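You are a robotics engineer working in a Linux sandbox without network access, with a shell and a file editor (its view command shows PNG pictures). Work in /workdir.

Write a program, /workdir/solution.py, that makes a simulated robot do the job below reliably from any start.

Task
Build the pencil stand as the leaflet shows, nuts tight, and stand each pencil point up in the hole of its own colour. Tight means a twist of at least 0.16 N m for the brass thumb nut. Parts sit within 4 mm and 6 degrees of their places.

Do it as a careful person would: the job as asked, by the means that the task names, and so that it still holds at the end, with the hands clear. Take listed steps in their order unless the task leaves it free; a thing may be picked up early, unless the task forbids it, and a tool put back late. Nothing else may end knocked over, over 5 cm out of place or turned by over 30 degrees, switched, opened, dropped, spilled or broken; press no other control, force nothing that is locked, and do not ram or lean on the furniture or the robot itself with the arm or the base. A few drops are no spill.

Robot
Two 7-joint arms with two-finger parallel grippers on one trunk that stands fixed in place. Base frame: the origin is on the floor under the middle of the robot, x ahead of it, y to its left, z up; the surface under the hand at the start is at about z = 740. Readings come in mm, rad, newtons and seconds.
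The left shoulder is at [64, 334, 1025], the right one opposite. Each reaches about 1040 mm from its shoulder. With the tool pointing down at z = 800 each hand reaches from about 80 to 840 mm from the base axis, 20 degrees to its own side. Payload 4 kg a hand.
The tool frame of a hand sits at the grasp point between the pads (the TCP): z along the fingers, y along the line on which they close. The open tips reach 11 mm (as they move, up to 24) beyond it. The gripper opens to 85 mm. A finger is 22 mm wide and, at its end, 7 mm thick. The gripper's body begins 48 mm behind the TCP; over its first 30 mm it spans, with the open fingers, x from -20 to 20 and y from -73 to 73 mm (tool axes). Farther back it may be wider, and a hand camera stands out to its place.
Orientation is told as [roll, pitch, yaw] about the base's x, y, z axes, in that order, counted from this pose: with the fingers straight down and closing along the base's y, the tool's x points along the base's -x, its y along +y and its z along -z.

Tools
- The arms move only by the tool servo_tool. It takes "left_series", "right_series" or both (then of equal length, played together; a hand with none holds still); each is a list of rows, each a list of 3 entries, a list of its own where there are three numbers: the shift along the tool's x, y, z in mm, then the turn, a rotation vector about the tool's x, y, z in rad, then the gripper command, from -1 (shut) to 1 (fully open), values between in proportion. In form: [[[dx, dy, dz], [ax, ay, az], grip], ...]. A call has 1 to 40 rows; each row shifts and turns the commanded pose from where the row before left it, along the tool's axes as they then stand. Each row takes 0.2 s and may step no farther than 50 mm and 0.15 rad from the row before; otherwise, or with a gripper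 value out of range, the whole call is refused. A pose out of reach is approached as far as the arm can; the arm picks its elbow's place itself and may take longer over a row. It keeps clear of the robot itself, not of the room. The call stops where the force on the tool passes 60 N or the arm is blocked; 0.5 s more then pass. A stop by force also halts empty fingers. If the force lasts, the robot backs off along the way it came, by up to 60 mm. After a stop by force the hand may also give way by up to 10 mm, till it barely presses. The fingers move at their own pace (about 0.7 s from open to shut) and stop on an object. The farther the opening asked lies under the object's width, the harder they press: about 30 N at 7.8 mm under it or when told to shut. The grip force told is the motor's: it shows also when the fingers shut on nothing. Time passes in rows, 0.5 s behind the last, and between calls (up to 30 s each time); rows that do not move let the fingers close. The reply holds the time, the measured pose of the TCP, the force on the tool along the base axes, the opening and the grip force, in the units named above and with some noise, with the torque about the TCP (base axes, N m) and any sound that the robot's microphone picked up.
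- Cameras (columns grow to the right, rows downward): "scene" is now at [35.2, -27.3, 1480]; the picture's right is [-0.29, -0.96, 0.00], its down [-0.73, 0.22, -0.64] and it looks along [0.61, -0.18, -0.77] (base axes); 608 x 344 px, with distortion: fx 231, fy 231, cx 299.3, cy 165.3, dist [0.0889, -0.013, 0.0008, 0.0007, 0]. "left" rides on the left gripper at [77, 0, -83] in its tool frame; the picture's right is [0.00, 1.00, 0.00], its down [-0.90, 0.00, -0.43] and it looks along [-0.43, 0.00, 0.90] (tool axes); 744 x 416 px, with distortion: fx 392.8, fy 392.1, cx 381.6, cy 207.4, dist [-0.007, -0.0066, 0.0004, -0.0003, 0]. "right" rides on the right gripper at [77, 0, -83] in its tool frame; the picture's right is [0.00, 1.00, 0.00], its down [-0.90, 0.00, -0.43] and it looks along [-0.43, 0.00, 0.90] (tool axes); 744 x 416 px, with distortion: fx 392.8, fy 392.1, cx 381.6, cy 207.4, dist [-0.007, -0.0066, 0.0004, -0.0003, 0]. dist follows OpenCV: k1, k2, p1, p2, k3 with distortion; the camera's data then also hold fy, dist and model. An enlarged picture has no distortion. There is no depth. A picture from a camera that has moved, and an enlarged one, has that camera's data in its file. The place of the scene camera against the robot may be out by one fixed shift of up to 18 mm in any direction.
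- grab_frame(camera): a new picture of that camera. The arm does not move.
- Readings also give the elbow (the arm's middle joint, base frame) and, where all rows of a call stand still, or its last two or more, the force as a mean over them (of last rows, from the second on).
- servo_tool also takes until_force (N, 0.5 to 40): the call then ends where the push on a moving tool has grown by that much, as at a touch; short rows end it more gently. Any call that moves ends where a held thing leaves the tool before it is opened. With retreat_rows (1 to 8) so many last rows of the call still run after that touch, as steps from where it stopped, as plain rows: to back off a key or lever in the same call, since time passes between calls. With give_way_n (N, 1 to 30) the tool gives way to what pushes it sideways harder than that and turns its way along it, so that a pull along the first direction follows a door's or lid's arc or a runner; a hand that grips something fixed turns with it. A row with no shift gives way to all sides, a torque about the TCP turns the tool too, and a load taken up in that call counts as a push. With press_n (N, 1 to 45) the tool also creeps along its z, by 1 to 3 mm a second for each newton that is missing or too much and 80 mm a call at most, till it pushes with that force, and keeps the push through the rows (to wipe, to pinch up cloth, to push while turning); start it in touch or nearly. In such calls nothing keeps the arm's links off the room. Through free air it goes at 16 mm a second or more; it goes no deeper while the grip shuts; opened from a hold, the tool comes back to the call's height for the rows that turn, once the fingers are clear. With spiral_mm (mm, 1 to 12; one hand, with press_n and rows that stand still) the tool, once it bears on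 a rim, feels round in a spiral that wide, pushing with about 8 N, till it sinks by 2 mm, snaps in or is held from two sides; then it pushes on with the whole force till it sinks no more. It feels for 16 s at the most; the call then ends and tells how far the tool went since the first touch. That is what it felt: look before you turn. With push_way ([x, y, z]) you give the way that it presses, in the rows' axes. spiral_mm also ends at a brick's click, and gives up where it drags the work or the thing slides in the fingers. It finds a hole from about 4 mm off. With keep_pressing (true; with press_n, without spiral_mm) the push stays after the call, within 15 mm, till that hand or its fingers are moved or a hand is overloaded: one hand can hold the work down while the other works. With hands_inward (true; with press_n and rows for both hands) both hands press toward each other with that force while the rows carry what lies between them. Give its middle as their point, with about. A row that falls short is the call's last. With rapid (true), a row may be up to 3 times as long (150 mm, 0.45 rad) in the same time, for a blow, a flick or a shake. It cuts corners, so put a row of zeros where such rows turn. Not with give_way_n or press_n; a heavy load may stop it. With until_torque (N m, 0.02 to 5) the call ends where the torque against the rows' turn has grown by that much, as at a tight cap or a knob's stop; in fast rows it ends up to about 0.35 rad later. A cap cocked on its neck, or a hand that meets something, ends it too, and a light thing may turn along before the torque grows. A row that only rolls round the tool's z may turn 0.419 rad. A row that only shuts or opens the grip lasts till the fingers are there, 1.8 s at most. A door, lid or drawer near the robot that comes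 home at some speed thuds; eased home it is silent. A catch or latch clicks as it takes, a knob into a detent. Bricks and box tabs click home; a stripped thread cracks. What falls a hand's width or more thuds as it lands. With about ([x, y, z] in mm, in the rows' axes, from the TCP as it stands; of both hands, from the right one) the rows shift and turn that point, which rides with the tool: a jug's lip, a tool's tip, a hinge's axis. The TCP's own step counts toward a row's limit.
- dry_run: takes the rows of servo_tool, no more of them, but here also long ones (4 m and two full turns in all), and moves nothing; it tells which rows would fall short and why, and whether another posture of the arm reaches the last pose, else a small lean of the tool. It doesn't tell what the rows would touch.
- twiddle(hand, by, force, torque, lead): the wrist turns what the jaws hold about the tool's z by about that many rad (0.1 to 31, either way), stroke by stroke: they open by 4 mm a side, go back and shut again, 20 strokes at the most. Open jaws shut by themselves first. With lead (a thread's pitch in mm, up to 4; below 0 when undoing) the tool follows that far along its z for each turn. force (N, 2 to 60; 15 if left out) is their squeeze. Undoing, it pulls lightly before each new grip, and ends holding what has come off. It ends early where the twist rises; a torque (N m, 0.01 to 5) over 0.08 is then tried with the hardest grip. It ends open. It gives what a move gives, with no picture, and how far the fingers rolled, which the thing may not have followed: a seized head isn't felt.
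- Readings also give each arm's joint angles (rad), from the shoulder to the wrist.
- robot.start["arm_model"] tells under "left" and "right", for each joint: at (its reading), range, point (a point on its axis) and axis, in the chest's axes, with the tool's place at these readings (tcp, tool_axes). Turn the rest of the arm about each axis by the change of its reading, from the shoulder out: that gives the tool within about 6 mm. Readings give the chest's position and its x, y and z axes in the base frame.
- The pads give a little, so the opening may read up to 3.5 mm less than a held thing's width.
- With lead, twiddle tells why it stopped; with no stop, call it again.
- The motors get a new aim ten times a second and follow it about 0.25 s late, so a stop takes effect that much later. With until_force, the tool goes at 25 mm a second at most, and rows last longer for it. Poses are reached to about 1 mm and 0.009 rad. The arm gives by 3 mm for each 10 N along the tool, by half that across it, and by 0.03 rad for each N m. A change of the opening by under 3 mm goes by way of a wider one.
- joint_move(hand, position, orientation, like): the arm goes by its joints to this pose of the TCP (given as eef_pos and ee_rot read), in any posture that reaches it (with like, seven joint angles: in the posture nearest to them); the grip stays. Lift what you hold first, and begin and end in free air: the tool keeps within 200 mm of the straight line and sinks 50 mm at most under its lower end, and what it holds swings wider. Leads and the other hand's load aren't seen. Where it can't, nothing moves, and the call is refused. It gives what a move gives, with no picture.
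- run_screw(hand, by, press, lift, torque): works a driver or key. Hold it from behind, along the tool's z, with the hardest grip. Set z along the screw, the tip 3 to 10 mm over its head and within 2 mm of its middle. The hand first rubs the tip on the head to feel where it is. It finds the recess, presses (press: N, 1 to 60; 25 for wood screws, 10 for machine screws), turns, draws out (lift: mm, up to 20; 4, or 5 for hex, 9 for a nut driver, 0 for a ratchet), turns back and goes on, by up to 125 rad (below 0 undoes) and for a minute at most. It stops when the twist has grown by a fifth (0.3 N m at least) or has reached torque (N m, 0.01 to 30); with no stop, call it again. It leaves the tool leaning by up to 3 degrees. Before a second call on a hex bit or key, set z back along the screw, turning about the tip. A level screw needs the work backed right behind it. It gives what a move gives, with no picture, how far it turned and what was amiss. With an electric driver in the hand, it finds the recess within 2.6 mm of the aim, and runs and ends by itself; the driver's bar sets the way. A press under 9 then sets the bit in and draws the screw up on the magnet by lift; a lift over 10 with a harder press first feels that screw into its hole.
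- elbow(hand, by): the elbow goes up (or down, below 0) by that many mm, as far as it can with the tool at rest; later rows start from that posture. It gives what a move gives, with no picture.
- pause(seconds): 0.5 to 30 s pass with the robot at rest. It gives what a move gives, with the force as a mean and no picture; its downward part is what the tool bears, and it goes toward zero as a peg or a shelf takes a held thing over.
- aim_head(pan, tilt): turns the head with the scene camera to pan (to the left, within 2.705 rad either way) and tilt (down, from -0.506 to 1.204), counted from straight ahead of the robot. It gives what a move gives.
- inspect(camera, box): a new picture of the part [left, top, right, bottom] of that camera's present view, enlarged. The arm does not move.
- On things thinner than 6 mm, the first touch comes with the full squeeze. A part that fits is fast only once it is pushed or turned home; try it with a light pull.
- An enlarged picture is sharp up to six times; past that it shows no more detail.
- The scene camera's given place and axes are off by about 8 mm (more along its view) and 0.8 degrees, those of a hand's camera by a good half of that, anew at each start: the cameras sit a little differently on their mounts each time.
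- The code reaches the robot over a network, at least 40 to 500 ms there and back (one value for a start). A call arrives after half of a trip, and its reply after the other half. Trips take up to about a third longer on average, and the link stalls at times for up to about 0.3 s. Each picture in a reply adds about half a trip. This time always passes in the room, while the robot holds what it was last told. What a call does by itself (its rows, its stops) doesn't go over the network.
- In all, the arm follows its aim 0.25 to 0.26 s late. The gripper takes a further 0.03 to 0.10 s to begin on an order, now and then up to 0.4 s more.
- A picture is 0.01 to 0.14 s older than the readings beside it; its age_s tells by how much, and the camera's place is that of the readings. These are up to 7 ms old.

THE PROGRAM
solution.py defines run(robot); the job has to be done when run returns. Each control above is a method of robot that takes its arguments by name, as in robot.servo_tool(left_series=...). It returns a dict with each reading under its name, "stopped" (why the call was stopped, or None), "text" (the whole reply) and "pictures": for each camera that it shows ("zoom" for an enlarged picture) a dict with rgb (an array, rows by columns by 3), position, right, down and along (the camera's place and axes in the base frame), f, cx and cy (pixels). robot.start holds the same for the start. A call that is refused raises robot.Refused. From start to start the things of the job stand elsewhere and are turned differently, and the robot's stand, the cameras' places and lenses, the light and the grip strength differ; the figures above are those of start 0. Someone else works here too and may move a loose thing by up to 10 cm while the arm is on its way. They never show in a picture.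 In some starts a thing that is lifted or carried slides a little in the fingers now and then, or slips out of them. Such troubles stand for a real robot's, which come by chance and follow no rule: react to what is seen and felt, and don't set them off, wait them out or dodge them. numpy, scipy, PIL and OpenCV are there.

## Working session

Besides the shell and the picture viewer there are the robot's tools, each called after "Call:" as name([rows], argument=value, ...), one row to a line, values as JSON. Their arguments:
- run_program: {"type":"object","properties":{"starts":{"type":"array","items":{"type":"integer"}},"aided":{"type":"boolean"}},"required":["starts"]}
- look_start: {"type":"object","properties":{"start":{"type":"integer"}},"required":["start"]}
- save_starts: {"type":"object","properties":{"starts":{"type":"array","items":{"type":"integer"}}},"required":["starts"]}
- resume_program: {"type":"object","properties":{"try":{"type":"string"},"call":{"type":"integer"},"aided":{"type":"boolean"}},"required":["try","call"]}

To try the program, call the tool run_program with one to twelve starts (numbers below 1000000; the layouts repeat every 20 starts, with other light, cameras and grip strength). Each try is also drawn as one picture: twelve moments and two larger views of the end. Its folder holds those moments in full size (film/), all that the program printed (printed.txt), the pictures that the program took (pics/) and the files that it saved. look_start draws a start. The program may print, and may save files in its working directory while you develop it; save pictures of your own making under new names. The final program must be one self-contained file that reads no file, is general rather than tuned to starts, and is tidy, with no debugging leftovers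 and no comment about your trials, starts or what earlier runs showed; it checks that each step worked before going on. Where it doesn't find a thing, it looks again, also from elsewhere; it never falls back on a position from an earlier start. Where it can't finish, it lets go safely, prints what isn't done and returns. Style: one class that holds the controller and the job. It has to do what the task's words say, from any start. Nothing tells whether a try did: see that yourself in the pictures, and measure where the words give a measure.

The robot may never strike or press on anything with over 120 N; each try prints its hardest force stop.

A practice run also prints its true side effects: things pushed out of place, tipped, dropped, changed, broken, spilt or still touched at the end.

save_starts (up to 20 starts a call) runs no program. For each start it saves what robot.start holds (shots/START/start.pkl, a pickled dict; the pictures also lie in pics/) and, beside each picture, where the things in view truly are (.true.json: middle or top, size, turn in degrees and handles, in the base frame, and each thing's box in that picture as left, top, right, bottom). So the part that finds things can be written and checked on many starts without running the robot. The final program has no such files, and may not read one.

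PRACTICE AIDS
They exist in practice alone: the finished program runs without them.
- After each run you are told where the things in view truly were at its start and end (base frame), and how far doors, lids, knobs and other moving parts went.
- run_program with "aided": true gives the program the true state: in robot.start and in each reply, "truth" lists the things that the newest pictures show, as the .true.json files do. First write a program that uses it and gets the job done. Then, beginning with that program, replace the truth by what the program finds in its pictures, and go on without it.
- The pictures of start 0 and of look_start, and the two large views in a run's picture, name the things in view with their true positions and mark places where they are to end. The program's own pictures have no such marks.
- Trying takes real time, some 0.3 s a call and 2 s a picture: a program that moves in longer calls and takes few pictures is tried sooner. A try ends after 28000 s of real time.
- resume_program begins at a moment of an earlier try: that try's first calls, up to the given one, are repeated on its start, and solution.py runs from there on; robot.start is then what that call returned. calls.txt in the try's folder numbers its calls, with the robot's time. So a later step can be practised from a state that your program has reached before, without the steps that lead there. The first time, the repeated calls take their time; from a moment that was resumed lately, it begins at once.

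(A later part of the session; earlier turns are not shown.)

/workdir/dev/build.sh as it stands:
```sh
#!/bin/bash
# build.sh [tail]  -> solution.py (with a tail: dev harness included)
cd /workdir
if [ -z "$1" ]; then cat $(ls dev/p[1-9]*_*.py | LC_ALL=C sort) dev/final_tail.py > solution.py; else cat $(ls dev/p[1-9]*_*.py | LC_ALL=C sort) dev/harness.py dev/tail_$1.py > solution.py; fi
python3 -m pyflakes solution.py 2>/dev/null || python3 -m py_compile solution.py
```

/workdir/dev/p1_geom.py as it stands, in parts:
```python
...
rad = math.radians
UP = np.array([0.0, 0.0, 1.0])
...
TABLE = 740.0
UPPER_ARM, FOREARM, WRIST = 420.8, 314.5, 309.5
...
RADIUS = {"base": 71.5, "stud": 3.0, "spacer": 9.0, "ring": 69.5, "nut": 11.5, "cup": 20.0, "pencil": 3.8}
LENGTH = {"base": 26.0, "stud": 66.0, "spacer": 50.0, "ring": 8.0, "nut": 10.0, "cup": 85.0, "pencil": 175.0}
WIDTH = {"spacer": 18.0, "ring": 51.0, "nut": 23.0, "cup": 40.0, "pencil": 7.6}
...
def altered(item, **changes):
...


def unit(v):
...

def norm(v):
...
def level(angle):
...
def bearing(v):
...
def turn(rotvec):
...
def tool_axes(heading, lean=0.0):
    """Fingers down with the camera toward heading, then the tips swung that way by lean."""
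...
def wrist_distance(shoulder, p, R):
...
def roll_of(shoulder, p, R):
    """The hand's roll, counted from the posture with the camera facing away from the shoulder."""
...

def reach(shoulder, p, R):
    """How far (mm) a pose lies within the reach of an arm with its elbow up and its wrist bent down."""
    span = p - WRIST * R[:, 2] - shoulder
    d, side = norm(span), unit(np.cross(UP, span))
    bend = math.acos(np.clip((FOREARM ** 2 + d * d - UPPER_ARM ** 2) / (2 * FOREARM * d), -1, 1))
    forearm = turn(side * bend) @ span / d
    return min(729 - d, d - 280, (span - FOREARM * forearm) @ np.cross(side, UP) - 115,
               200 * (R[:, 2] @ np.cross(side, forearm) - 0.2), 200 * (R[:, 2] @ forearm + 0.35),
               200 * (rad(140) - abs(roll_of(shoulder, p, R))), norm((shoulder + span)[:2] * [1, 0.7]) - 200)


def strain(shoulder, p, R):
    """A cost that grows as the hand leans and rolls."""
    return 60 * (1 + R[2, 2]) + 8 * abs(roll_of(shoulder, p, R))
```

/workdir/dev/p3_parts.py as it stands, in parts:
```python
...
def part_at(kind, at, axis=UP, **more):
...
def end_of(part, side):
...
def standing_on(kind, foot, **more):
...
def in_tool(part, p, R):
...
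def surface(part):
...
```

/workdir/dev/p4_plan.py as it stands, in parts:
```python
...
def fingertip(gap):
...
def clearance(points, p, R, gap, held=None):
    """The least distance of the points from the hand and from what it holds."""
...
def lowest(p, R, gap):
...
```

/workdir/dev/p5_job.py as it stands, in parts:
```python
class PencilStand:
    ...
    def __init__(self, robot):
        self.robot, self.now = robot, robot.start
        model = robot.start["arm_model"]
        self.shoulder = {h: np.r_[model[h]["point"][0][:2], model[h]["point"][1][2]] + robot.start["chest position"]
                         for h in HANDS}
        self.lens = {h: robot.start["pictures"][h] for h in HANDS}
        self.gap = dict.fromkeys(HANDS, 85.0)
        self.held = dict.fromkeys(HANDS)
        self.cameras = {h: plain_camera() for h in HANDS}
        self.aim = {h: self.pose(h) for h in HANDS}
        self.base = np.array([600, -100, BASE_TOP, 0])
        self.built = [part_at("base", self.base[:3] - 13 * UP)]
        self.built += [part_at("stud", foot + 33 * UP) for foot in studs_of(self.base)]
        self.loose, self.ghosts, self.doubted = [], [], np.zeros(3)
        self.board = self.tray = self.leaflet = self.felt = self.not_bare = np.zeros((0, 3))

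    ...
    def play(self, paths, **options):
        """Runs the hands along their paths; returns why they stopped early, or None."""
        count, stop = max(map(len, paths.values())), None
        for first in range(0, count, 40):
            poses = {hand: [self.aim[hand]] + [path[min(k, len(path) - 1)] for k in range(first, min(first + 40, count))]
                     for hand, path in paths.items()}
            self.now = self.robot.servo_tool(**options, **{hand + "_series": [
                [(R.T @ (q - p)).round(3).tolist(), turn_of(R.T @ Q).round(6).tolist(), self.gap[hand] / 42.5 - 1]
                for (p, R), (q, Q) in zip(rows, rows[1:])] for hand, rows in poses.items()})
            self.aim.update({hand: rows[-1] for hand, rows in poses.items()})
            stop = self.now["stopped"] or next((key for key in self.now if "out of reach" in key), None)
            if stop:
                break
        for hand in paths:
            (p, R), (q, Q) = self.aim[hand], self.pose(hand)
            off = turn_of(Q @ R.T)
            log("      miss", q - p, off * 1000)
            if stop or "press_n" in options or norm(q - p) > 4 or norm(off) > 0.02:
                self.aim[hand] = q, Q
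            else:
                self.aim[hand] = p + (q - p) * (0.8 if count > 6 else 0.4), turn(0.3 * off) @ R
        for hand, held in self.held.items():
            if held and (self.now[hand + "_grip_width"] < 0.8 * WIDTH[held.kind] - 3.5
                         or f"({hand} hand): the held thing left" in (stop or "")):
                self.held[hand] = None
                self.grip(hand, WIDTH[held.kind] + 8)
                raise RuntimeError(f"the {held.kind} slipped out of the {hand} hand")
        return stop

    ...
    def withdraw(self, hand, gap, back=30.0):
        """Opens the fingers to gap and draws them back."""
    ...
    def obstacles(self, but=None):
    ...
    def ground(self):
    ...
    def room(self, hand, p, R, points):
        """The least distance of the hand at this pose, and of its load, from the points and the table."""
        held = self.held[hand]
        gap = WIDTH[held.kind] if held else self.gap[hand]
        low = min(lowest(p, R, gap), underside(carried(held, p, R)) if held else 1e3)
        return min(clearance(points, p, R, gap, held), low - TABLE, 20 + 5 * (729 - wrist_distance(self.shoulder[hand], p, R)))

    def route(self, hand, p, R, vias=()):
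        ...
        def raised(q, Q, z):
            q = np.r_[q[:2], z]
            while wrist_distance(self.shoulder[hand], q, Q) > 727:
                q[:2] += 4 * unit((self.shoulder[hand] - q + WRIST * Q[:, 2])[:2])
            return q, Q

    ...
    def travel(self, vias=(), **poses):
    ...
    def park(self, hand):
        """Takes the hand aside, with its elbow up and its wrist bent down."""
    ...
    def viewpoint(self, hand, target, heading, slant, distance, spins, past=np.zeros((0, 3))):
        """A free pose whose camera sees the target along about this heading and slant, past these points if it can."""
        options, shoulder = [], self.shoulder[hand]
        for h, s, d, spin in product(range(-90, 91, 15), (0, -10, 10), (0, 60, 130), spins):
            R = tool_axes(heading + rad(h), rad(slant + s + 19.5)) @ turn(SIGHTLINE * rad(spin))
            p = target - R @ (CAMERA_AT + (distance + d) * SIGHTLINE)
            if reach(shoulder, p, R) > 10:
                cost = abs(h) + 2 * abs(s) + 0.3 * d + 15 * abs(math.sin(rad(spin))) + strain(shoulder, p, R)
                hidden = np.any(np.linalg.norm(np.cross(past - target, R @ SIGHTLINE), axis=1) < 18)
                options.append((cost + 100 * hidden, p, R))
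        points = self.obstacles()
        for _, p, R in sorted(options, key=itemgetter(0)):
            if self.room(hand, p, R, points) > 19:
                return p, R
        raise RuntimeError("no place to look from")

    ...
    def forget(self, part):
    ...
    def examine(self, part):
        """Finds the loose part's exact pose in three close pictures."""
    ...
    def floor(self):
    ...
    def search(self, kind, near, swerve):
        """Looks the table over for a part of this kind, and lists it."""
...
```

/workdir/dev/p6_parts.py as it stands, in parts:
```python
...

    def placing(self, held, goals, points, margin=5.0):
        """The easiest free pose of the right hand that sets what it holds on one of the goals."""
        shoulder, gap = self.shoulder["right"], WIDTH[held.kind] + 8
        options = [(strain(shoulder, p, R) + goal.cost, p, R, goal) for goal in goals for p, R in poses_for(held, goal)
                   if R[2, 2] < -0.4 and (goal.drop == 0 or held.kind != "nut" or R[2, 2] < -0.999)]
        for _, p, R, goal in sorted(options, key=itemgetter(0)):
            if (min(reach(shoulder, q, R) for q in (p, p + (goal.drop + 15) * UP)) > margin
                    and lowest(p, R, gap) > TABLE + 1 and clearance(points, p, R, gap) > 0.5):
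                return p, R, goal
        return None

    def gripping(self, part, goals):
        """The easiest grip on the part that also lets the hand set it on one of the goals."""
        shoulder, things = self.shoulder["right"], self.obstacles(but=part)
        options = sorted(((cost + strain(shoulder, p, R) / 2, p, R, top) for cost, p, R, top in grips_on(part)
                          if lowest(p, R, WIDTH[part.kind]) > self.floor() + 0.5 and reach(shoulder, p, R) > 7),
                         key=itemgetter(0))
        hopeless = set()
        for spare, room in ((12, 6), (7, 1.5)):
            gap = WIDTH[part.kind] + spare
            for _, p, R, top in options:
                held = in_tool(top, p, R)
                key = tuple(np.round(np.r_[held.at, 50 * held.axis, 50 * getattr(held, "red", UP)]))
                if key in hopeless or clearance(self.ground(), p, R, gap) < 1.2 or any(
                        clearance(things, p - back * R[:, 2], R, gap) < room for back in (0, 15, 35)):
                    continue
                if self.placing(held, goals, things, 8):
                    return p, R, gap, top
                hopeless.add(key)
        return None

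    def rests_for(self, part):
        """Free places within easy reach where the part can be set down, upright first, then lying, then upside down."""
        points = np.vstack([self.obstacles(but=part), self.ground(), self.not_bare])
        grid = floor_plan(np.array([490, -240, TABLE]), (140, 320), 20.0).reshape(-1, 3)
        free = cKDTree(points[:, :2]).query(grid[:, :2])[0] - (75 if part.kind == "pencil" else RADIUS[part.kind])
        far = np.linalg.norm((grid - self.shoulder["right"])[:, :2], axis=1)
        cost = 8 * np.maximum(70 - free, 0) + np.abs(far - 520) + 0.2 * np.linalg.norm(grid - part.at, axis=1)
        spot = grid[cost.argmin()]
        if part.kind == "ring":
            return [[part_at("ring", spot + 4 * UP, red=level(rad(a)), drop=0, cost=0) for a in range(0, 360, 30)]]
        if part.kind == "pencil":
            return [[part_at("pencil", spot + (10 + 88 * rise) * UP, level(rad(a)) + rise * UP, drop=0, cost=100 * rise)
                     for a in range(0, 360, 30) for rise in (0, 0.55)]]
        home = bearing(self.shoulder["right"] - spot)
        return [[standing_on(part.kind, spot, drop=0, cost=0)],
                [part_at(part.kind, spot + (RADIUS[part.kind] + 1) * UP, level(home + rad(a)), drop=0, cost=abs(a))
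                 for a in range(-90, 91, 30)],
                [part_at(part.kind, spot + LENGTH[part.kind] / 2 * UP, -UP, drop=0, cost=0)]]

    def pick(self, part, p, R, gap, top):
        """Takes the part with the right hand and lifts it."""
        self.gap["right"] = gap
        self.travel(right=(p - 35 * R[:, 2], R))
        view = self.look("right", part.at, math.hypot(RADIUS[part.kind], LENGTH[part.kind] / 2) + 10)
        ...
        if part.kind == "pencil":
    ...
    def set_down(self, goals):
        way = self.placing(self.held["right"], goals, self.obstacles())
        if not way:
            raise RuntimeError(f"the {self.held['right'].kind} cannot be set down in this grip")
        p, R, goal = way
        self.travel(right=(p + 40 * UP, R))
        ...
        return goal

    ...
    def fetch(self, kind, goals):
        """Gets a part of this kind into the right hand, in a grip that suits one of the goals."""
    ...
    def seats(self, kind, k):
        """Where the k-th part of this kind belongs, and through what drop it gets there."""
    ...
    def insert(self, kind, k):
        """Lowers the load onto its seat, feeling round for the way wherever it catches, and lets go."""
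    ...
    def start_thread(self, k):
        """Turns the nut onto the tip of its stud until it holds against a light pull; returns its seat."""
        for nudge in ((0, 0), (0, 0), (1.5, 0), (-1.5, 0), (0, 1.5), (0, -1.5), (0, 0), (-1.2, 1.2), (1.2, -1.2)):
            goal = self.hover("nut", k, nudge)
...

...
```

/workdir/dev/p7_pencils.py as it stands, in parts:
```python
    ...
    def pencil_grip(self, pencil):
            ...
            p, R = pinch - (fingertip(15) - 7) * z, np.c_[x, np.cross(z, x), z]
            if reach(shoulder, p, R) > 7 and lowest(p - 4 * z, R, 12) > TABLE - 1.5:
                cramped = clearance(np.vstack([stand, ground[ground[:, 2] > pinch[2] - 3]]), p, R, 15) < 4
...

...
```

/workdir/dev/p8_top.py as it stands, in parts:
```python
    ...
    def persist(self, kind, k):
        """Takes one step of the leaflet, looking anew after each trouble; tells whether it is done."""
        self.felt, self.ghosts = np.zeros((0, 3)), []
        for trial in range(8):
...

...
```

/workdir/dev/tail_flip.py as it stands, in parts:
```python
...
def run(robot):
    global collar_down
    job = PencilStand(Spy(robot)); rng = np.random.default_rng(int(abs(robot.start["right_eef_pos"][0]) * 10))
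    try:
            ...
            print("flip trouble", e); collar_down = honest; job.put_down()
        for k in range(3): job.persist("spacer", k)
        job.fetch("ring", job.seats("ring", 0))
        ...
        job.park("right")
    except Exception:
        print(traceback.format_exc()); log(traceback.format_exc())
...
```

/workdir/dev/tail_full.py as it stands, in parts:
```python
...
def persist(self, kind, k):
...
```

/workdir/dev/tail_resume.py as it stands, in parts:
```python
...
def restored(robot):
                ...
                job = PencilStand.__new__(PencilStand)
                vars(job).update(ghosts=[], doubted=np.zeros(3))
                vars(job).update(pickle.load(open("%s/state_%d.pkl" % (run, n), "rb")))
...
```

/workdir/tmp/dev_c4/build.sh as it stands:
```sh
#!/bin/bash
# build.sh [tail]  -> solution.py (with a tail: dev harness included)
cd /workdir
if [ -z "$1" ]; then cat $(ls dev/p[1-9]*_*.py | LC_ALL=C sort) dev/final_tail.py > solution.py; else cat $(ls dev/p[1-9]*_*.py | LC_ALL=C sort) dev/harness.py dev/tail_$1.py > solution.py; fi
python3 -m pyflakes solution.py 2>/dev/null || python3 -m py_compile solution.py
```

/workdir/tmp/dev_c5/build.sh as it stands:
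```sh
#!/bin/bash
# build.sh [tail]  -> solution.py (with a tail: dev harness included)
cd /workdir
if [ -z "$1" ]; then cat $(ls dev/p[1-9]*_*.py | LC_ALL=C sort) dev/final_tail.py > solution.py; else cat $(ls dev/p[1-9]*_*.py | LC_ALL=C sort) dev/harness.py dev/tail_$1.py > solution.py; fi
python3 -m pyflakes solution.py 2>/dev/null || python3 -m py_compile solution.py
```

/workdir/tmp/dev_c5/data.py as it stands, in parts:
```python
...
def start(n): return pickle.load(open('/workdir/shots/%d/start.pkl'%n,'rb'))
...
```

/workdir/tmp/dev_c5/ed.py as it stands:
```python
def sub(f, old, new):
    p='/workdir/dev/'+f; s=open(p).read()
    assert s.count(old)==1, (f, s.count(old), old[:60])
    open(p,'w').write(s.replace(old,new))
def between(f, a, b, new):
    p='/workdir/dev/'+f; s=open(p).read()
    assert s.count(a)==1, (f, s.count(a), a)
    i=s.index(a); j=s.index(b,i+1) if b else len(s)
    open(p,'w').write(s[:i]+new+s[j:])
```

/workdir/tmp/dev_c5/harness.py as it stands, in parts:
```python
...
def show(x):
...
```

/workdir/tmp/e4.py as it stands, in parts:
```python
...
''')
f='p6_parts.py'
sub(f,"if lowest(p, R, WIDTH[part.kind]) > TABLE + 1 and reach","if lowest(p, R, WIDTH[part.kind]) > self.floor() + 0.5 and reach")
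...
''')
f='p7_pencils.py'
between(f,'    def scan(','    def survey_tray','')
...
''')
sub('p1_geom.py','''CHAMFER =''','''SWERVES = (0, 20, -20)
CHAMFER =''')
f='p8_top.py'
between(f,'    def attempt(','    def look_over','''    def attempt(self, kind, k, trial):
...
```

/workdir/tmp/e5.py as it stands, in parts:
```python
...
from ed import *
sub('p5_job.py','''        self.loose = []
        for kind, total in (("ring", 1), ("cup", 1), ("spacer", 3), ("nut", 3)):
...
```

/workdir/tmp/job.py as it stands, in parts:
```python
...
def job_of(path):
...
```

View /workdir/tmp/m.png

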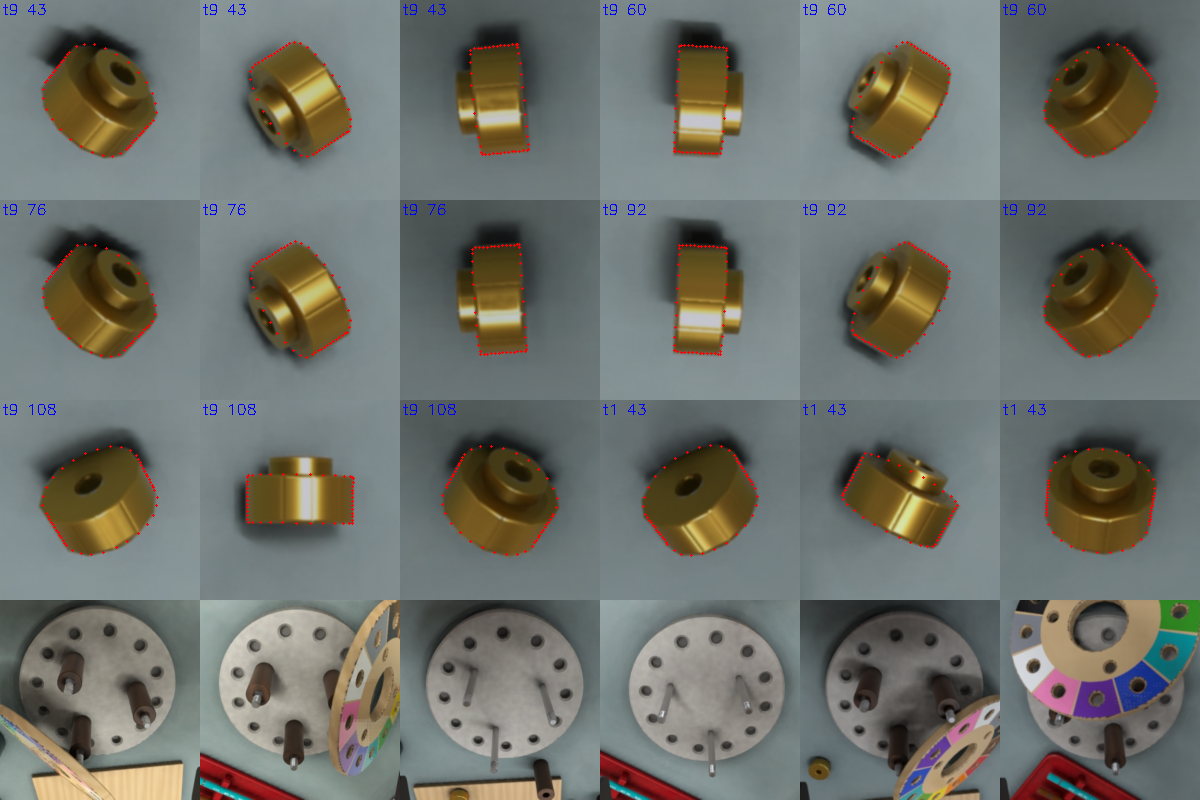

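```bash
cd /workdir; cat > tmp/e6.py <<'E'
import sys; sys.path.insert(0,'dev')
from ed import *
between('p1_geom.py','def reach(','def strain(','''def arm_of(shoulder, p, R):
    """With the elbow up: the span from shoulder to wrist, the elbow's axis and the forearm's direction."""
    span = p - WRIST * R[:, 2] - shoulder
    d, side = norm(span), unit([-span[1], span[0], 0])
    bend = math.acos(np.clip((FOREARM ** 2 + d * d - UPPER_ARM ** 2) / (2 * FOREARM * d), -1, 1))
    return span, side, turn(side * bend) @ span / d


def leeway(shoulder, p, R):
    """How far (mm) a pose lies within the arm's length and the wrist's utmost bend."""
    span, _, forearm = arm_of(shoulder, p, R)
    return min(729 - norm(span), 200 * (R[:, 2] @ forearm + 0.46))


def reach(shoulder, p, R):
    """How far (mm) a pose lies within the easy reach of an arm with its elbow up and its wrist bent down."""
    span, side, forearm = arm_of(shoulder, p, R)
    wrist = (shoulder + span)[:2]
    return min(729 - norm(span), norm(span) - 280, (span - FOREARM * forearm) @ np.cross(side, UP) - 115,
               200 * (R[:, 2] @ np.cross(side, forearm) - 0.2), 200 * (R[:, 2] @ forearm + 0.35),
               200 * (rad(140) - abs(roll_of(shoulder, p, R))), norm(wrist * [1, 0.7]) - 200,
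               norm(wrist - shoulder[:2] * [1, -1]) - 290)


''')
f='p5_job.py'
sub(f,"20 + 5 * (729 - wrist_distance(self.shoulder[hand], p, R)))","20 + 5 * leeway(self.shoulder[hand], p, R))")
sub(f,'''            while wrist_distance(self.shoulder[hand], q, Q) > 727:
''','''            while leeway(self.shoulder[hand], q, Q) < 2 and wrist_distance(self.shoulder[hand], q, Q) > 450:
''')
sub(f,'''        if stop:
            raise RuntimeError(f"a hand was stopped on its way: {stop}")
''','''        if stop:
            self.missed += poses.values()
            raise RuntimeError(f"a hand was stopped on its way: {stop}")

    def reaches(self, hand, p, R, margin):
        """Whether the pose is within easy reach, and not near one that a hand has failed to get to."""
        return reach(self.shoulder[hand], p, R) > margin and all(norm(p - q) > 60 or norm(R - Q) > 0.5 for q, Q in self.missed)
''')
sub(f,"if reach(shoulder, p, R) > 10:","if self.reaches(hand, p, R, 10):")
sub(f,"self.loose, self.ghosts, self.doubted = [], [], np.zeros(3)","self.loose, self.ghosts, self.missed, self.doubted = [], [], [], np.zeros(3)")
sub('p8_top.py',"self.felt, self.ghosts = np.zeros((0, 3)), []","self.felt, self.ghosts, self.missed = np.zeros((0, 3)), [], []")
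sub('p7_pencils.py',"if reach(shoulder, p, R) > 7 and",'if self.reaches("right", p, R, 7) and')
f='p6_parts.py'
sub(f,'def placing(self, held, goals, points, margin=5.0):','def placing(self, held, goals, points, margin=0.0):')
sub(f,'''            if (min(reach(shoulder, q, R) for q in (p, p + (goal.drop + 15) * UP)) > margin
                    and lowest(p, R, gap) > TABLE + 1 and clearance(points, p, R, gap) > 0.5):
''','''            if (all(self.reaches("right", q, R, 5 + margin) for q in (p, p + (goal.drop + 15) * UP))
                    and lowest(p, R, gap) > TABLE - 2 + margin and clearance(points, p, R, gap) > 0.5):
''')
sub(f,"self.placing(held, goals, things, 8)","self.placing(held, goals, things, 3)")
sub(f,"self.floor() + 0.5 and reach(shoulder, p, R) > 7),",'self.floor() + 0.5 and self.reaches("right", p, R, 7)),')
between(f,'        home = bearing(self.shoulder["right"] - spot)','    def pick(','''        lying = []
        for heading in np.radians(range(0, 360, 30)):
            goal, R = part_at(part.kind, spot + (RADIUS[part.kind] + 1) * UP, -level(heading), drop=0), tool_axes(heading, rad(45))
            p = end_of(goal, 1) - 25 * R[:, 2]
            if self.reaches("right", p, R, 15) and clearance(things, p, R, WIDTH[part.kind] + 12) > 8:
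                lying.append(altered(goal, cost=strain(self.shoulder["right"], p, R)))
        return [[standing_on(part.kind, spot, drop=0, cost=0)], lying,
                [part_at(part.kind, spot + LENGTH[part.kind] / 2 * UP, -UP, drop=0, cost=50)]]

''')
sub(f,'''        points = np.vstack([self.obstacles(but=part), self.ground(), self.not_bare])
''','''        things = self.obstacles(but=part)
        points = np.vstack([things, self.ground(), self.not_bare])
''')
sub(f,'''        """Free places within easy reach where the part can be set down, upright first, then lying, then upside down."""''',
'''        """Ways to set the part down in a free place: upright; lying, ready to be stood up; upside down."""''')
sub(f,'''        if not way:
            raise RuntimeError(f"the {self.held['right'].kind} cannot be set down in this grip")''','''        if not way:
            self.felt = np.vstack([self.felt, surface(goals[0])])
            raise RuntimeError(f"the {goals[0].kind} cannot be set down there in this grip")''')
sub(f,"(0, 1.5), (0, -1.5), (0, 0), (-1.2","(0, 1.5), (0, -1.5), (0, 0), (-1.2")
E
python3 tmp/e6.py; sed -i 's/vars(job).update(ghosts=\[\], /vars(job).update(ghosts=[], missed=[], /' dev/tail_resume.py; dev/build.sh full
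cat > tmp/t49.py <<'E'
exec(open('tmp/job.py').read())
import glob,time
def log(*a): pass
for run in sorted(glob.glob('runs/020*'))[int(sys.argv[1])::2]:
    fs=sorted(glob.glob(run+'/state_*.pkl'),key=lambda f:int(f.split('_')[-1][:-4]))
    job=job_of(fs[4]); job.missed=[]; job.ghosts=[]
    nuts=[p for p in job.loose if p.kind=='nut']
    for n0 in nuts[:3]:
        loose=list(job.loose); part=n0; out=[]; t=time.time()
        part.at=np.r_[n0.at[:2],job.floor()+5+8*(n0.at[2]>754)]; part.axis=-UP
        for _ in range(5):
            if part.axis[2]>0.9: break
            for i,rests in enumerate(job.rests_for(part)):
                g=job.gripping(part,rests)
                if g: break
            if not g: out.append('STUCK'); break
            p,R,gap,top=g; held=in_tool(top,p,R); job.forget(part)
            q,Q,goal=job.placing(held,rests,job.obstacles())
            lean=lambda R: round(math.degrees(math.asin(R[2,0])))
            out.append('%s lean %d/%d aside %.0f bite %.0f reach %.0f/%.0f lee %.0f/%.0f at %d,%d'%('ULD'[i],lean(R),lean(Q),held.at[0],fingertip(23)-held.at[2],reach(job.shoulder['right'],p,R),reach(job.shoulder['right'],q,Q),leeway(job.shoulder['right'],p+90*UP,R),leeway(job.shoulder['right'],q+90*UP,Q),*goal.at[:2]))
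            part=goal; part.at=part.at+UP*(job.floor()-740-(i==1)); job.loose.append(part)
        job.loose=loose
        print(run[-2:],n0.at.round(),' | '.join(out),'%.0fs'%(time.time()-t),flush=True)
E
python3 tmp/t49.py 0 > tmp/o0.txt 2>&1 & python3 tmp/t49.py 1 > tmp/o1.txt 2>&1; wait; cat tmp/o0.txt tmp/o1.txt
```

```text
41 [669. -84. 746.] L lean 60/-30 aside -8 bite 2 reach 43/13 lee 51/160 at 390,0 | U lean 55/-35 aside 0 bite 2 reach 49/59 lee 164/50 at 390,0 10s
41 [ 468. -190.  746.] L lean -40/50 aside 4 bite 0 reach 90/23 lee 81/94 at 490,-180 | U lean 60/-30 aside 0 bite 2 reach 36/122 lee 162/111 at 490,-180 5s
41 [459. -85. 746.] L lean 55/-35 aside -8 bite -0 reach 43/18 lee 168/152 at 410,-20 | U lean 60/-30 aside 0 bite 2 reach 60/87 lee 143/76 at 410,-20 4s
45 [738. -82. 746.] D lean 10/10 aside 0 bite 2 reach 62/43 lee 50/243 at 410,60 | D lean 0/0 aside 0 bite 4 reach 95/95 lee 186/187 at 410,60 | D lean 0/0 aside 0 bite 4 reach 95/95 lee 186/187 at 410,60 | D lean 0/0 aside 0 bite 4 reach 95/95 lee 186/187 at 410,60 | D lean 0/0 aside 0 bite 4 reach 95/95 lee 186/187 at 410,60 28s
45 [679. -50. 754.] D lean 0/0 aside 0 bite 4 reach 47/95 lee 33/187 at 410,60 | D lean 0/0 aside 0 bite 4 reach 95/95 lee 186/187 at 410,60 | D lean 0/0 aside 0 bite 4 reach 95/95 lee 186/187 at 410,60 | D lean 0/0 aside 0 bite 4 reach 95/95 lee 186/187 at 410,60 | D lean 0/0 aside 0 bite 4 reach 95/95 lee 186/187 at 410,60 43s
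45 [558.  -8. 746.] STUCK 35s
49 [ 424. -207.  746.] D lean 0/0 aside 0 bite 4 reach 43/95 lee 244/184 at 390,80 | D lean 0/0 aside 0 bite 4 reach 96/95 lee 184/184 at 390,80 | D lean 0/0 aside 0 bite 4 reach 96/95 lee 184/184 at 390,80 | D lean 0/0 aside 0 bite 4 reach 96/95 lee 184/184 at 390,80 | D lean 0/0 aside 0 bite 4 reach 96/95 lee 184/184 at 390,80 22s
49 [456.  -4. 746.] D lean 0/0 aside 0 bite 4 reach 91/90 lee 198/199 at 390,60 | D lean 0/0 aside 0 bite 4 reach 90/90 lee 199/199 at 390,60 | D lean 0/0 aside 0 bite 4 reach 90/90 lee 199/199 at 390,60 | D lean 0/0 aside 0 bite 4 reach 90/90 lee 199/199 at 390,60 | D lean 0/0 aside 0 bite 4 reach 90/90 lee 199/199 at 390,60 20s
49 [732. -41. 746.] D lean 10/10 aside 0 bite 2 reach 53/44 lee 41/241 at 390,80 | D lean 0/0 aside 0 bite 4 reach 96/95 lee 184/184 at 390,80 | D lean 0/0 aside 0 bite 4 reach 96/95 lee 184/184 at 390,80 | D lean 0/0 aside 0 bite 4 reach 96/95 lee 184/184 at 390,80 | D lean 0/0 aside 0 bite 4 reach 96/95 lee 184/184 at 390,80 23s
51 [ 598. -111.  754.] D lean 0/0 aside 0 bite 4 reach 116/95 lee 130/187 at 410,60 | D lean 0/0 aside 0 bite 4 reach 95/95 lee 186/187 at 410,60 | D lean 0/0 aside 0 bite 4 reach 95/95 lee 186/187 at 410,60 | D lean 0/0 aside 0 bite 4 reach 95/95 lee 186/187 at 410,60 | D lean 0/0 aside 0 bite 4 reach 95/95 lee 186/187 at 410,60 44s
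51 [ 647. -127.  754.] D lean 0/0 aside 0 bite 4 reach 105/95 lee 90/187 at 410,60 | D lean 0/0 aside 0 bite 4 reach 95/95 lee 186/187 at 410,60 | D lean 0/0 aside 0 bite 4 reach 95/95 lee 186/187 at 410,60 | D lean 0/0 aside 0 bite 4 reach 95/95 lee 186/187 at 410,60 | D lean 0/0 aside 0 bite 4 reach 95/95 lee 186/187 at 410,60 44s
51 [606. -38. 754.] D lean 0/0 aside 0 bite 4 reach 107/95 lee 92/187 at 410,60 | D lean 0/0 aside 0 bite 4 reach 95/95 lee 186/187 at 410,60 | D lean 0/0 aside 0 bite 4 reach 95/95 lee 186/187 at 410,60 | D lean 0/0 aside 0 bite 4 reach 95/95 lee 186/187 at 410,60 | D lean 0/0 aside 0 bite 4 reach 95/95 lee 186/187 at 410,60 39s
53 [ 648. -181.  744.] D lean 0/0 aside 8 bite 4 reach 122/92 lee 109/194 at 410,60 | D lean 0/0 aside 0 bite 4 reach 94/95 lee 187/187 at 410,60 | D lean 0/0 aside 0 bite 4 reach 94/95 lee 187/187 at 410,60 | D lean 0/0 aside 0 bite 4 reach 94/95 lee 187/187 at 410,60 | D lean 0/0 aside 0 bite 4 reach 94/95 lee 187/187 at 410,60 34s
53 [465. -45. 744.] D lean 0/0 aside 0 bite 4 reach 84/95 lee 215/187 at 410,60 | D lean 0/0 aside 0 bite 4 reach 94/95 lee 187/187 at 410,60 | D lean 0/0 aside 0 bite 4 reach 94/95 lee 187/187 at 410,60 | D lean 0/0 aside 0 bite 4 reach 94/95 lee 187/187 at 410,60 | D lean 0/0 aside 0 bite 4 reach 94/95 lee 187/187 at 410,60 20s
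55 [706. 169. 746.] L lean -40/50 aside 4 bite -0 reach 21/23 lee 18/80 at 510,-160 | U lean 60/-30 aside 0 bite 2 reach 31/78 lee 163/67 at 510,-160 2s
55 [721.  -8. 754.] L lean -25/65 aside 0 bite 4 reach 26/14 lee 16/36 at 510,-160 | U lean 60/-30 aside 0 bite 2 reach 31/78 lee 163/67 at 510,-160 7s
55 [ 794. -294.  754.] L lean -25/65 aside 0 bite 4 reach 23/14 lee 14/36 at 510,-160 | U lean 60/-30 aside 0 bite 2 reach 31/78 lee 163/67 at 510,-160 13s
42 [785. 113. 745.] STUCK 4s
42 [660. -56. 753.] D lean 0/0 aside 0 bite 4 reach 68/95 lee 54/187 at 410,60 | D lean 0/0 aside 0 bite 4 reach 95/95 lee 187/187 at 410,60 | D lean 0/0 aside 0 bite 4 reach 95/95 lee 187/187 at 410,60 | D lean 0/0 aside 0 bite 4 reach 95/95 lee 187/187 at 410,60 | D lean 0/0 aside 0 bite 4 reach 95/95 lee 187/187 at 410,60 43s
46 [761. 125. 745.] D lean 25/25 aside -4 bite 0 reach 30/11 lee 21/254 at 410,60 | D lean 0/0 aside 0 bite 4 reach 95/95 lee 187/187 at 410,60 | D lean 0/0 aside 0 bite 4 reach 95/95 lee 187/187 at 410,60 | D lean 0/0 aside 0 bite 4 reach 95/95 lee 187/187 at 410,60 | D lean 0/0 aside 0 bite 4 reach 95/95 lee 187/187 at 410,60 20s
46 [604. -42. 753.] D lean 0/0 aside 0 bite 4 reach 111/95 lee 96/187 at 410,60 | D lean 0/0 aside 0 bite 4 reach 95/95 lee 187/187 at 410,60 | D lean 0/0 aside 0 bite 4 reach 95/95 lee 187/187 at 410,60 | D lean 0/0 aside 0 bite 4 reach 95/95 lee 187/187 at 410,60 | D lean 0/0 aside 0 bite 4 reach 95/95 lee 187/187 at 410,60 49s
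46 [ 494. -183.  745.] D lean 0/0 aside 0 bite 4 reach 71/95 lee 228/187 at 410,60 | D lean 0/0 aside 0 bite 4 reach 95/95 lee 187/187 at 410,60 | D lean 0/0 aside 0 bite 4 reach 95/95 lee 187/187 at 410,60 | D lean 0/0 aside 0 bite 4 reach 95/95 lee 187/187 at 410,60 | D lean 0/0 aside 0 bite 4 reach 95/95 lee 187/187 at 410,60 29s
50 [ 709. -112.  746.] D lean 0/0 aside 0 bite 4 reach 43/95 lee 30/187 at 410,60 | D lean 0/0 aside 0 bite 4 reach 95/95 lee 187/187 at 410,60 | D lean 0/0 aside 0 bite 4 reach 95/95 lee 187/187 at 410,60 | D lean 0/0 aside 0 bite 4 reach 95/95 lee 187/187 at 410,60 | D lean 0/0 aside 0 bite 4 reach 95/95 lee 187/187 at 410,60 24s
50 [570. -84. 746.] D lean 0/0 aside 4 bite 4 reach 109/93 lee 147/191 at 410,60 | D lean 0/0 aside 0 bite 4 reach 95/95 lee 187/187 at 410,60 | D lean 0/0 aside 0 bite 4 reach 95/95 lee 187/187 at 410,60 | D lean 0/0 aside 0 bite 4 reach 95/95 lee 187/187 at 410,60 | D lean 0/0 aside 0 bite 4 reach 95/95 lee 187/187 at 410,60 32s
50 [ 443. -116.  746.] D lean 0/0 aside 0 bite 4 reach 64/95 lee 233/187 at 410,60 | D lean 0/0 aside 0 bite 4 reach 95/95 lee 187/187 at 410,60 | D lean 0/0 aside 0 bite 4 reach 95/95 lee 187/187 at 410,60 | D lean 0/0 aside 0 bite 4 reach 95/95 lee 187/187 at 410,60 | D lean 0/0 aside 0 bite 4 reach 95/95 lee 187/187 at 410,60 22s
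52 [ 688. -201.  746.] D lean 0/0 aside -4 bite 4 reach 83/96 lee 69/183 at 410,60 | D lean 0/0 aside 0 bite 4 reach 95/95 lee 186/187 at 410,60 | D lean 0/0 aside 0 bite 4 reach 95/95 lee 186/187 at 410,60 | D lean 0/0 aside 0 bite 4 reach 95/95 lee 186/187 at 410,60 | D lean 0/0 aside 0 bite 4 reach 95/95 lee 186/187 at 410,60 38s
52 [622. -63. 746.] STUCK 29s
52 [483. -22. 746.] D lean 0/0 aside 0 bite 4 reach 95/95 lee 187/187 at 410,60 | D lean 0/0 aside 0 bite 4 reach 95/95 lee 186/187 at 410,60 | D lean 0/0 aside 0 bite 4 reach 95/95 lee 186/187 at 410,60 | D lean 0/0 aside 0 bite 4 reach 95/95 lee 186/187 at 410,60 | D lean 0/0 aside 0 bite 4 reach 95/95 lee 186/187 at 410,60 23s
54 [ 693. -252.  746.] L lean 60/-30 aside -8 bite -0 reach 33/26 lee 136/127 at 430,40 | U lean 50/-40 aside -0 bite -0 reach 55/10 lee 168/6 at 430,40 5s
54 [504. -41. 746.] L lean 55/-35 aside -8 bite 0 reach 10/14 lee 186/204 at 450,20 | U lean 60/-30 aside 0 bite 2 reach 28/39 lee 40/32 at 450,20 5s
54 [768.  -4. 746.] L lean 60/-30 aside -8 bite 2 reach 11/27 lee 71/128 at 430,40 | U lean 50/-40 aside -0 bite -0 reach 55/10 lee 168/6 at 430,40 3s
57 [801.  61. 746.] D lean 35/35 aside -4 bite -0 reach 52/23 lee 47/227 at 410,60 | D lean 0/0 aside 0 bite 4 reach 95/95 lee 186/187 at 410,60 | D lean 0/0 aside 0 bite 4 reach 95/95 lee 186/187 at 410,60 | D lean 0/0 aside 0 bite 4 reach 95/95 lee 186/187 at 410,60 | D lean 0/0 aside 0 bite 4 reach 95/95 lee 186/187 at 410,60 20s
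57 [629.  35. 754.] D lean 0/0 aside 0 bite 4 reach 50/95 lee 36/187 at 410,60 | D lean 0/0 aside 0 bite 4 reach 95/95 lee 186/187 at 410,60 | D lean 0/0 aside 0 bite 4 reach 95/95 lee 186/187 at 410,60 | D lean 0/0 aside 0 bite 4 reach 95/95 lee 186/187 at 410,60 | D lean 0/0 aside 0 bite 4 reach 95/95 lee 186/187 at 410,60 38s
57 [486.   2. 746.] D lean 0/0 aside 0 bite 4 reach 101/95 lee 171/187 at 410,60 | D lean 0/0 aside 0 bite 4 reach 95/95 lee 186/187 at 410,60 | D lean 0/0 aside 0 bite 4 reach 95/95 lee 186/187 at 410,60 | D lean 0/0 aside 0 bite 4 reach 95/95 lee 186/187 at 410,60 | D lean 0/0 aside 0 bite 4 reach 95/95 lee 186/187 at 410,60 27s
```

```bash
cd /workdir; cat > tmp/e7.py <<'E'
import sys; sys.path.insert(0,'dev')
from ed import *
sub('p1_geom.py',"[1, -1]) - 290)","[1, -1]) - 235)")
f='p6_parts.py'
between(f,'        lying = []\n','    def pick(','''
        def handy(spot, heading):
            poses = [(spot + 12 * UP - 25 * R[:, 2], R) for R in (tool_axes(heading, rad(55)), tool_axes(heading, rad(-35)))]
            return all(self.reaches("right", p, R, 15) and clearance(things, p, R, WIDTH[part.kind] + 12) > 8 for p, R in poses)

        options = ((spot, [a for a in np.radians(range(0, 360, 20)) if handy(spot, a)]) for spot in grid[cost.argsort()[:60]])
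        spot, headings = next(filter(itemgetter(1), options), (spot, np.radians(range(0, 360, 45))))
        return [[standing_on(part.kind, spot, drop=0, cost=0)],
                [part_at(part.kind, spot + (RADIUS[part.kind] + 1) * UP, -level(a), drop=0, cost=0) for a in headings],
                [part_at(part.kind, spot + LENGTH[part.kind] / 2 * UP, -UP, drop=0, cost=50)]]

''')
E
python3 tmp/e7.py; dev/build.sh full; sed -i 's/for n0 in nuts\[:3\]/for n0 in nuts[:2]/; s/for _ in range(5)/for _ in range(4)/' tmp/t49.py
python3 tmp/t49.py 0 > tmp/o0.txt 2>&1 & python3 tmp/t49.py 1 > tmp/o1.txt 2>&1; wait; cat tmp/o0.txt tmp/o1.txt | sed 's/aside //g; s/bite //g; s/lean //g'
```

```text
41 [669. -84. 746.] L 55/-34 -8 0 reach 50/29 lee 55/171 at 390,0 | U 55/-35 0 2 reach 49/59 lee 164/50 at 390,0 10s
41 [ 468. -190.  746.] L -40/50 4 0 reach 90/66 lee 81/165 at 490,-180 | U 55/-35 0 2 reach 44/99 lee 106/89 at 490,-180 5s
45 [738. -82. 746.] L 55/-34 -8 -0 reach 46/9 lee 73/145 at 410,60 | U 60/-30 0 2 reach 40/39 lee 153/32 at 410,60 11s
45 [679. -50. 754.] L 50/-40 -4 -0 reach 10/20 lee 157/98 at 410,60 | U 60/-30 0 2 reach 40/39 lee 153/32 at 410,60 22s
49 [ 424. -207.  746.] L 55/-35 -8 0 reach 8/17 lee 192/116 at 390,60 | U 60/-30 0 2 reach 34/52 lee 158/45 at 390,60 6s
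49 [456.  -4. 746.] L 55/-35 -8 0 reach 23/17 lee 173/116 at 390,60 | U 60/-30 0 2 reach 34/52 lee 158/45 at 390,60 4s
51 [ 598. -111.  754.] L 50/-40 -4 -0 reach 36/20 lee 182/98 at 410,60 | U 60/-30 0 2 reach 40/39 lee 153/32 at 410,60 23s
51 [ 647. -127.  754.] L 50/-40 -4 0 reach 33/20 lee 169/98 at 410,60 | U 60/-30 0 2 reach 40/39 lee 153/32 at 410,60 23s
53 [ 648. -181.  744.] D 0/0 8 4 reach 122/92 lee 109/194 at 410,60 | L 55/-34 -8 0 reach 41/9 lee 166/145 at 410,60 | U 55/-35 0 2 reach 42/11 lee 166/4 at 410,60 22s
53 [465. -45. 744.] L 55/-34 -8 0 reach 15/9 lee 184/145 at 410,60 | U 60/-30 0 2 reach 40/39 lee 153/32 at 410,60 4s
55 [706. 169. 746.] L -40/50 4 -0 reach 21/70 lee 18/160 at 510,-180 | U 60/-30 0 2 reach 45/101 lee 89/90 at 510,-180 2s
55 [721.  -8. 754.] L -25/65 0 4 reach 26/67 lee 16/122 at 510,-180 | U 60/-30 0 2 reach 45/101 lee 89/90 at 510,-180 7s
42 [785. 113. 745.] STUCK 4s
42 [660. -56. 753.] L 50/-40 -4 -0 reach 57/20 lee 110/99 at 410,60 | U 55/-35 0 2 reach 42/11 lee 165/4 at 410,60 22s
46 [761. 125. 745.] L 55/-35 -8 -0 reach 24/13 lee 43/146 at 350,0 | U 60/-30 0 2 reach 38/104 lee 162/92 at 350,0 3s
46 [604. -42. 753.] D 0/0 0 4 reach 111/64 lee 96/233 at 350,0 | L 55/-35 -8 -0 reach 35/13 lee 176/146 at 350,0 | U 60/-30 0 2 reach 38/104 lee 162/92 at 350,0 35s
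50 [ 709. -112.  746.] L 55/-34 -8 0 reach 40/9 lee 45/145 at 410,60 | U 55/-35 0 2 reach 42/11 lee 165/4 at 410,60 7s
50 [570. -84. 746.] D 0/0 4 4 reach 109/93 lee 147/191 at 410,60 | L 55/-34 -8 -0 reach 41/9 lee 166/145 at 410,60 | U 55/-35 0 2 reach 42/11 lee 165/4 at 410,60 19s
52 [ 688. -201.  746.] L 55/-34 -8 -0 reach 71/9 lee 86/145 at 410,60 | U 55/-35 0 2 reach 42/11 lee 165/3 at 410,60 21s
52 [622. -63. 746.] STUCK 29s
54 [ 693. -252.  746.] L 55/-35 -8 0 reach 40/38 lee 137/174 at 430,40 | U 55/-35 0 2 reach 65/14 lee 98/7 at 430,40 5s
54 [504. -41. 746.] L 55/-35 -8 0 reach 10/66 lee 186/181 at 450,20 | U 60/-30 0 2 reach 53/39 lee 74/32 at 450,20 5s
57 [801.  61. 746.] D 35/35 -4 -0 reach 52/13 lee 47/233 at 390,60 | L 55/-35 -8 -0 reach 35/16 lee 171/116 at 390,60 | U 55/-35 0 2 reach 36/21 lee 171/13 at 390,60 6s
57 [629.  35. 754.] L 55/-35 -4 0 reach 52/19 lee 56/117 at 390,60 | U 55/-35 0 2 reach 36/21 lee 171/13 at 390,60 17s
```

```bash
cd /workdir; python3 - <<'E'
s=open('dev/tail_flip.py').read()
i=s.index('        for k in range(3): job.persist("spacer", k)'); j=s.index('    except Exception')
s=s[:i]+'''        job.examine(nut); job.fetch("nut", job.seats("nut", 0))
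        p, R = job.aim["right"]; spot = np.array([rng.uniform(300, 420), rng.uniform(-600, -300), 830]); print("drop at", spot.round())
        job.travel(right=(spot, tool_axes(0))); job.withdraw("right", 40)
        job.park("right"); job.search("nut", np.array([600, -200, 800]), 0); print("found", show(job.loose[-1]))
        job.park("right")
'''+s[j:]
s=s.replace('np.random.default_rng(int(abs(robot.start["right_eef_pos"][0]) * 10))','np.random.default_rng(int(robot.start["pictures"]["scene"]["rgb"].sum()))')
open('dev/tail_flip.py','w').write(s)
E
dev/build.sh flip
```

```text
(no output)
```

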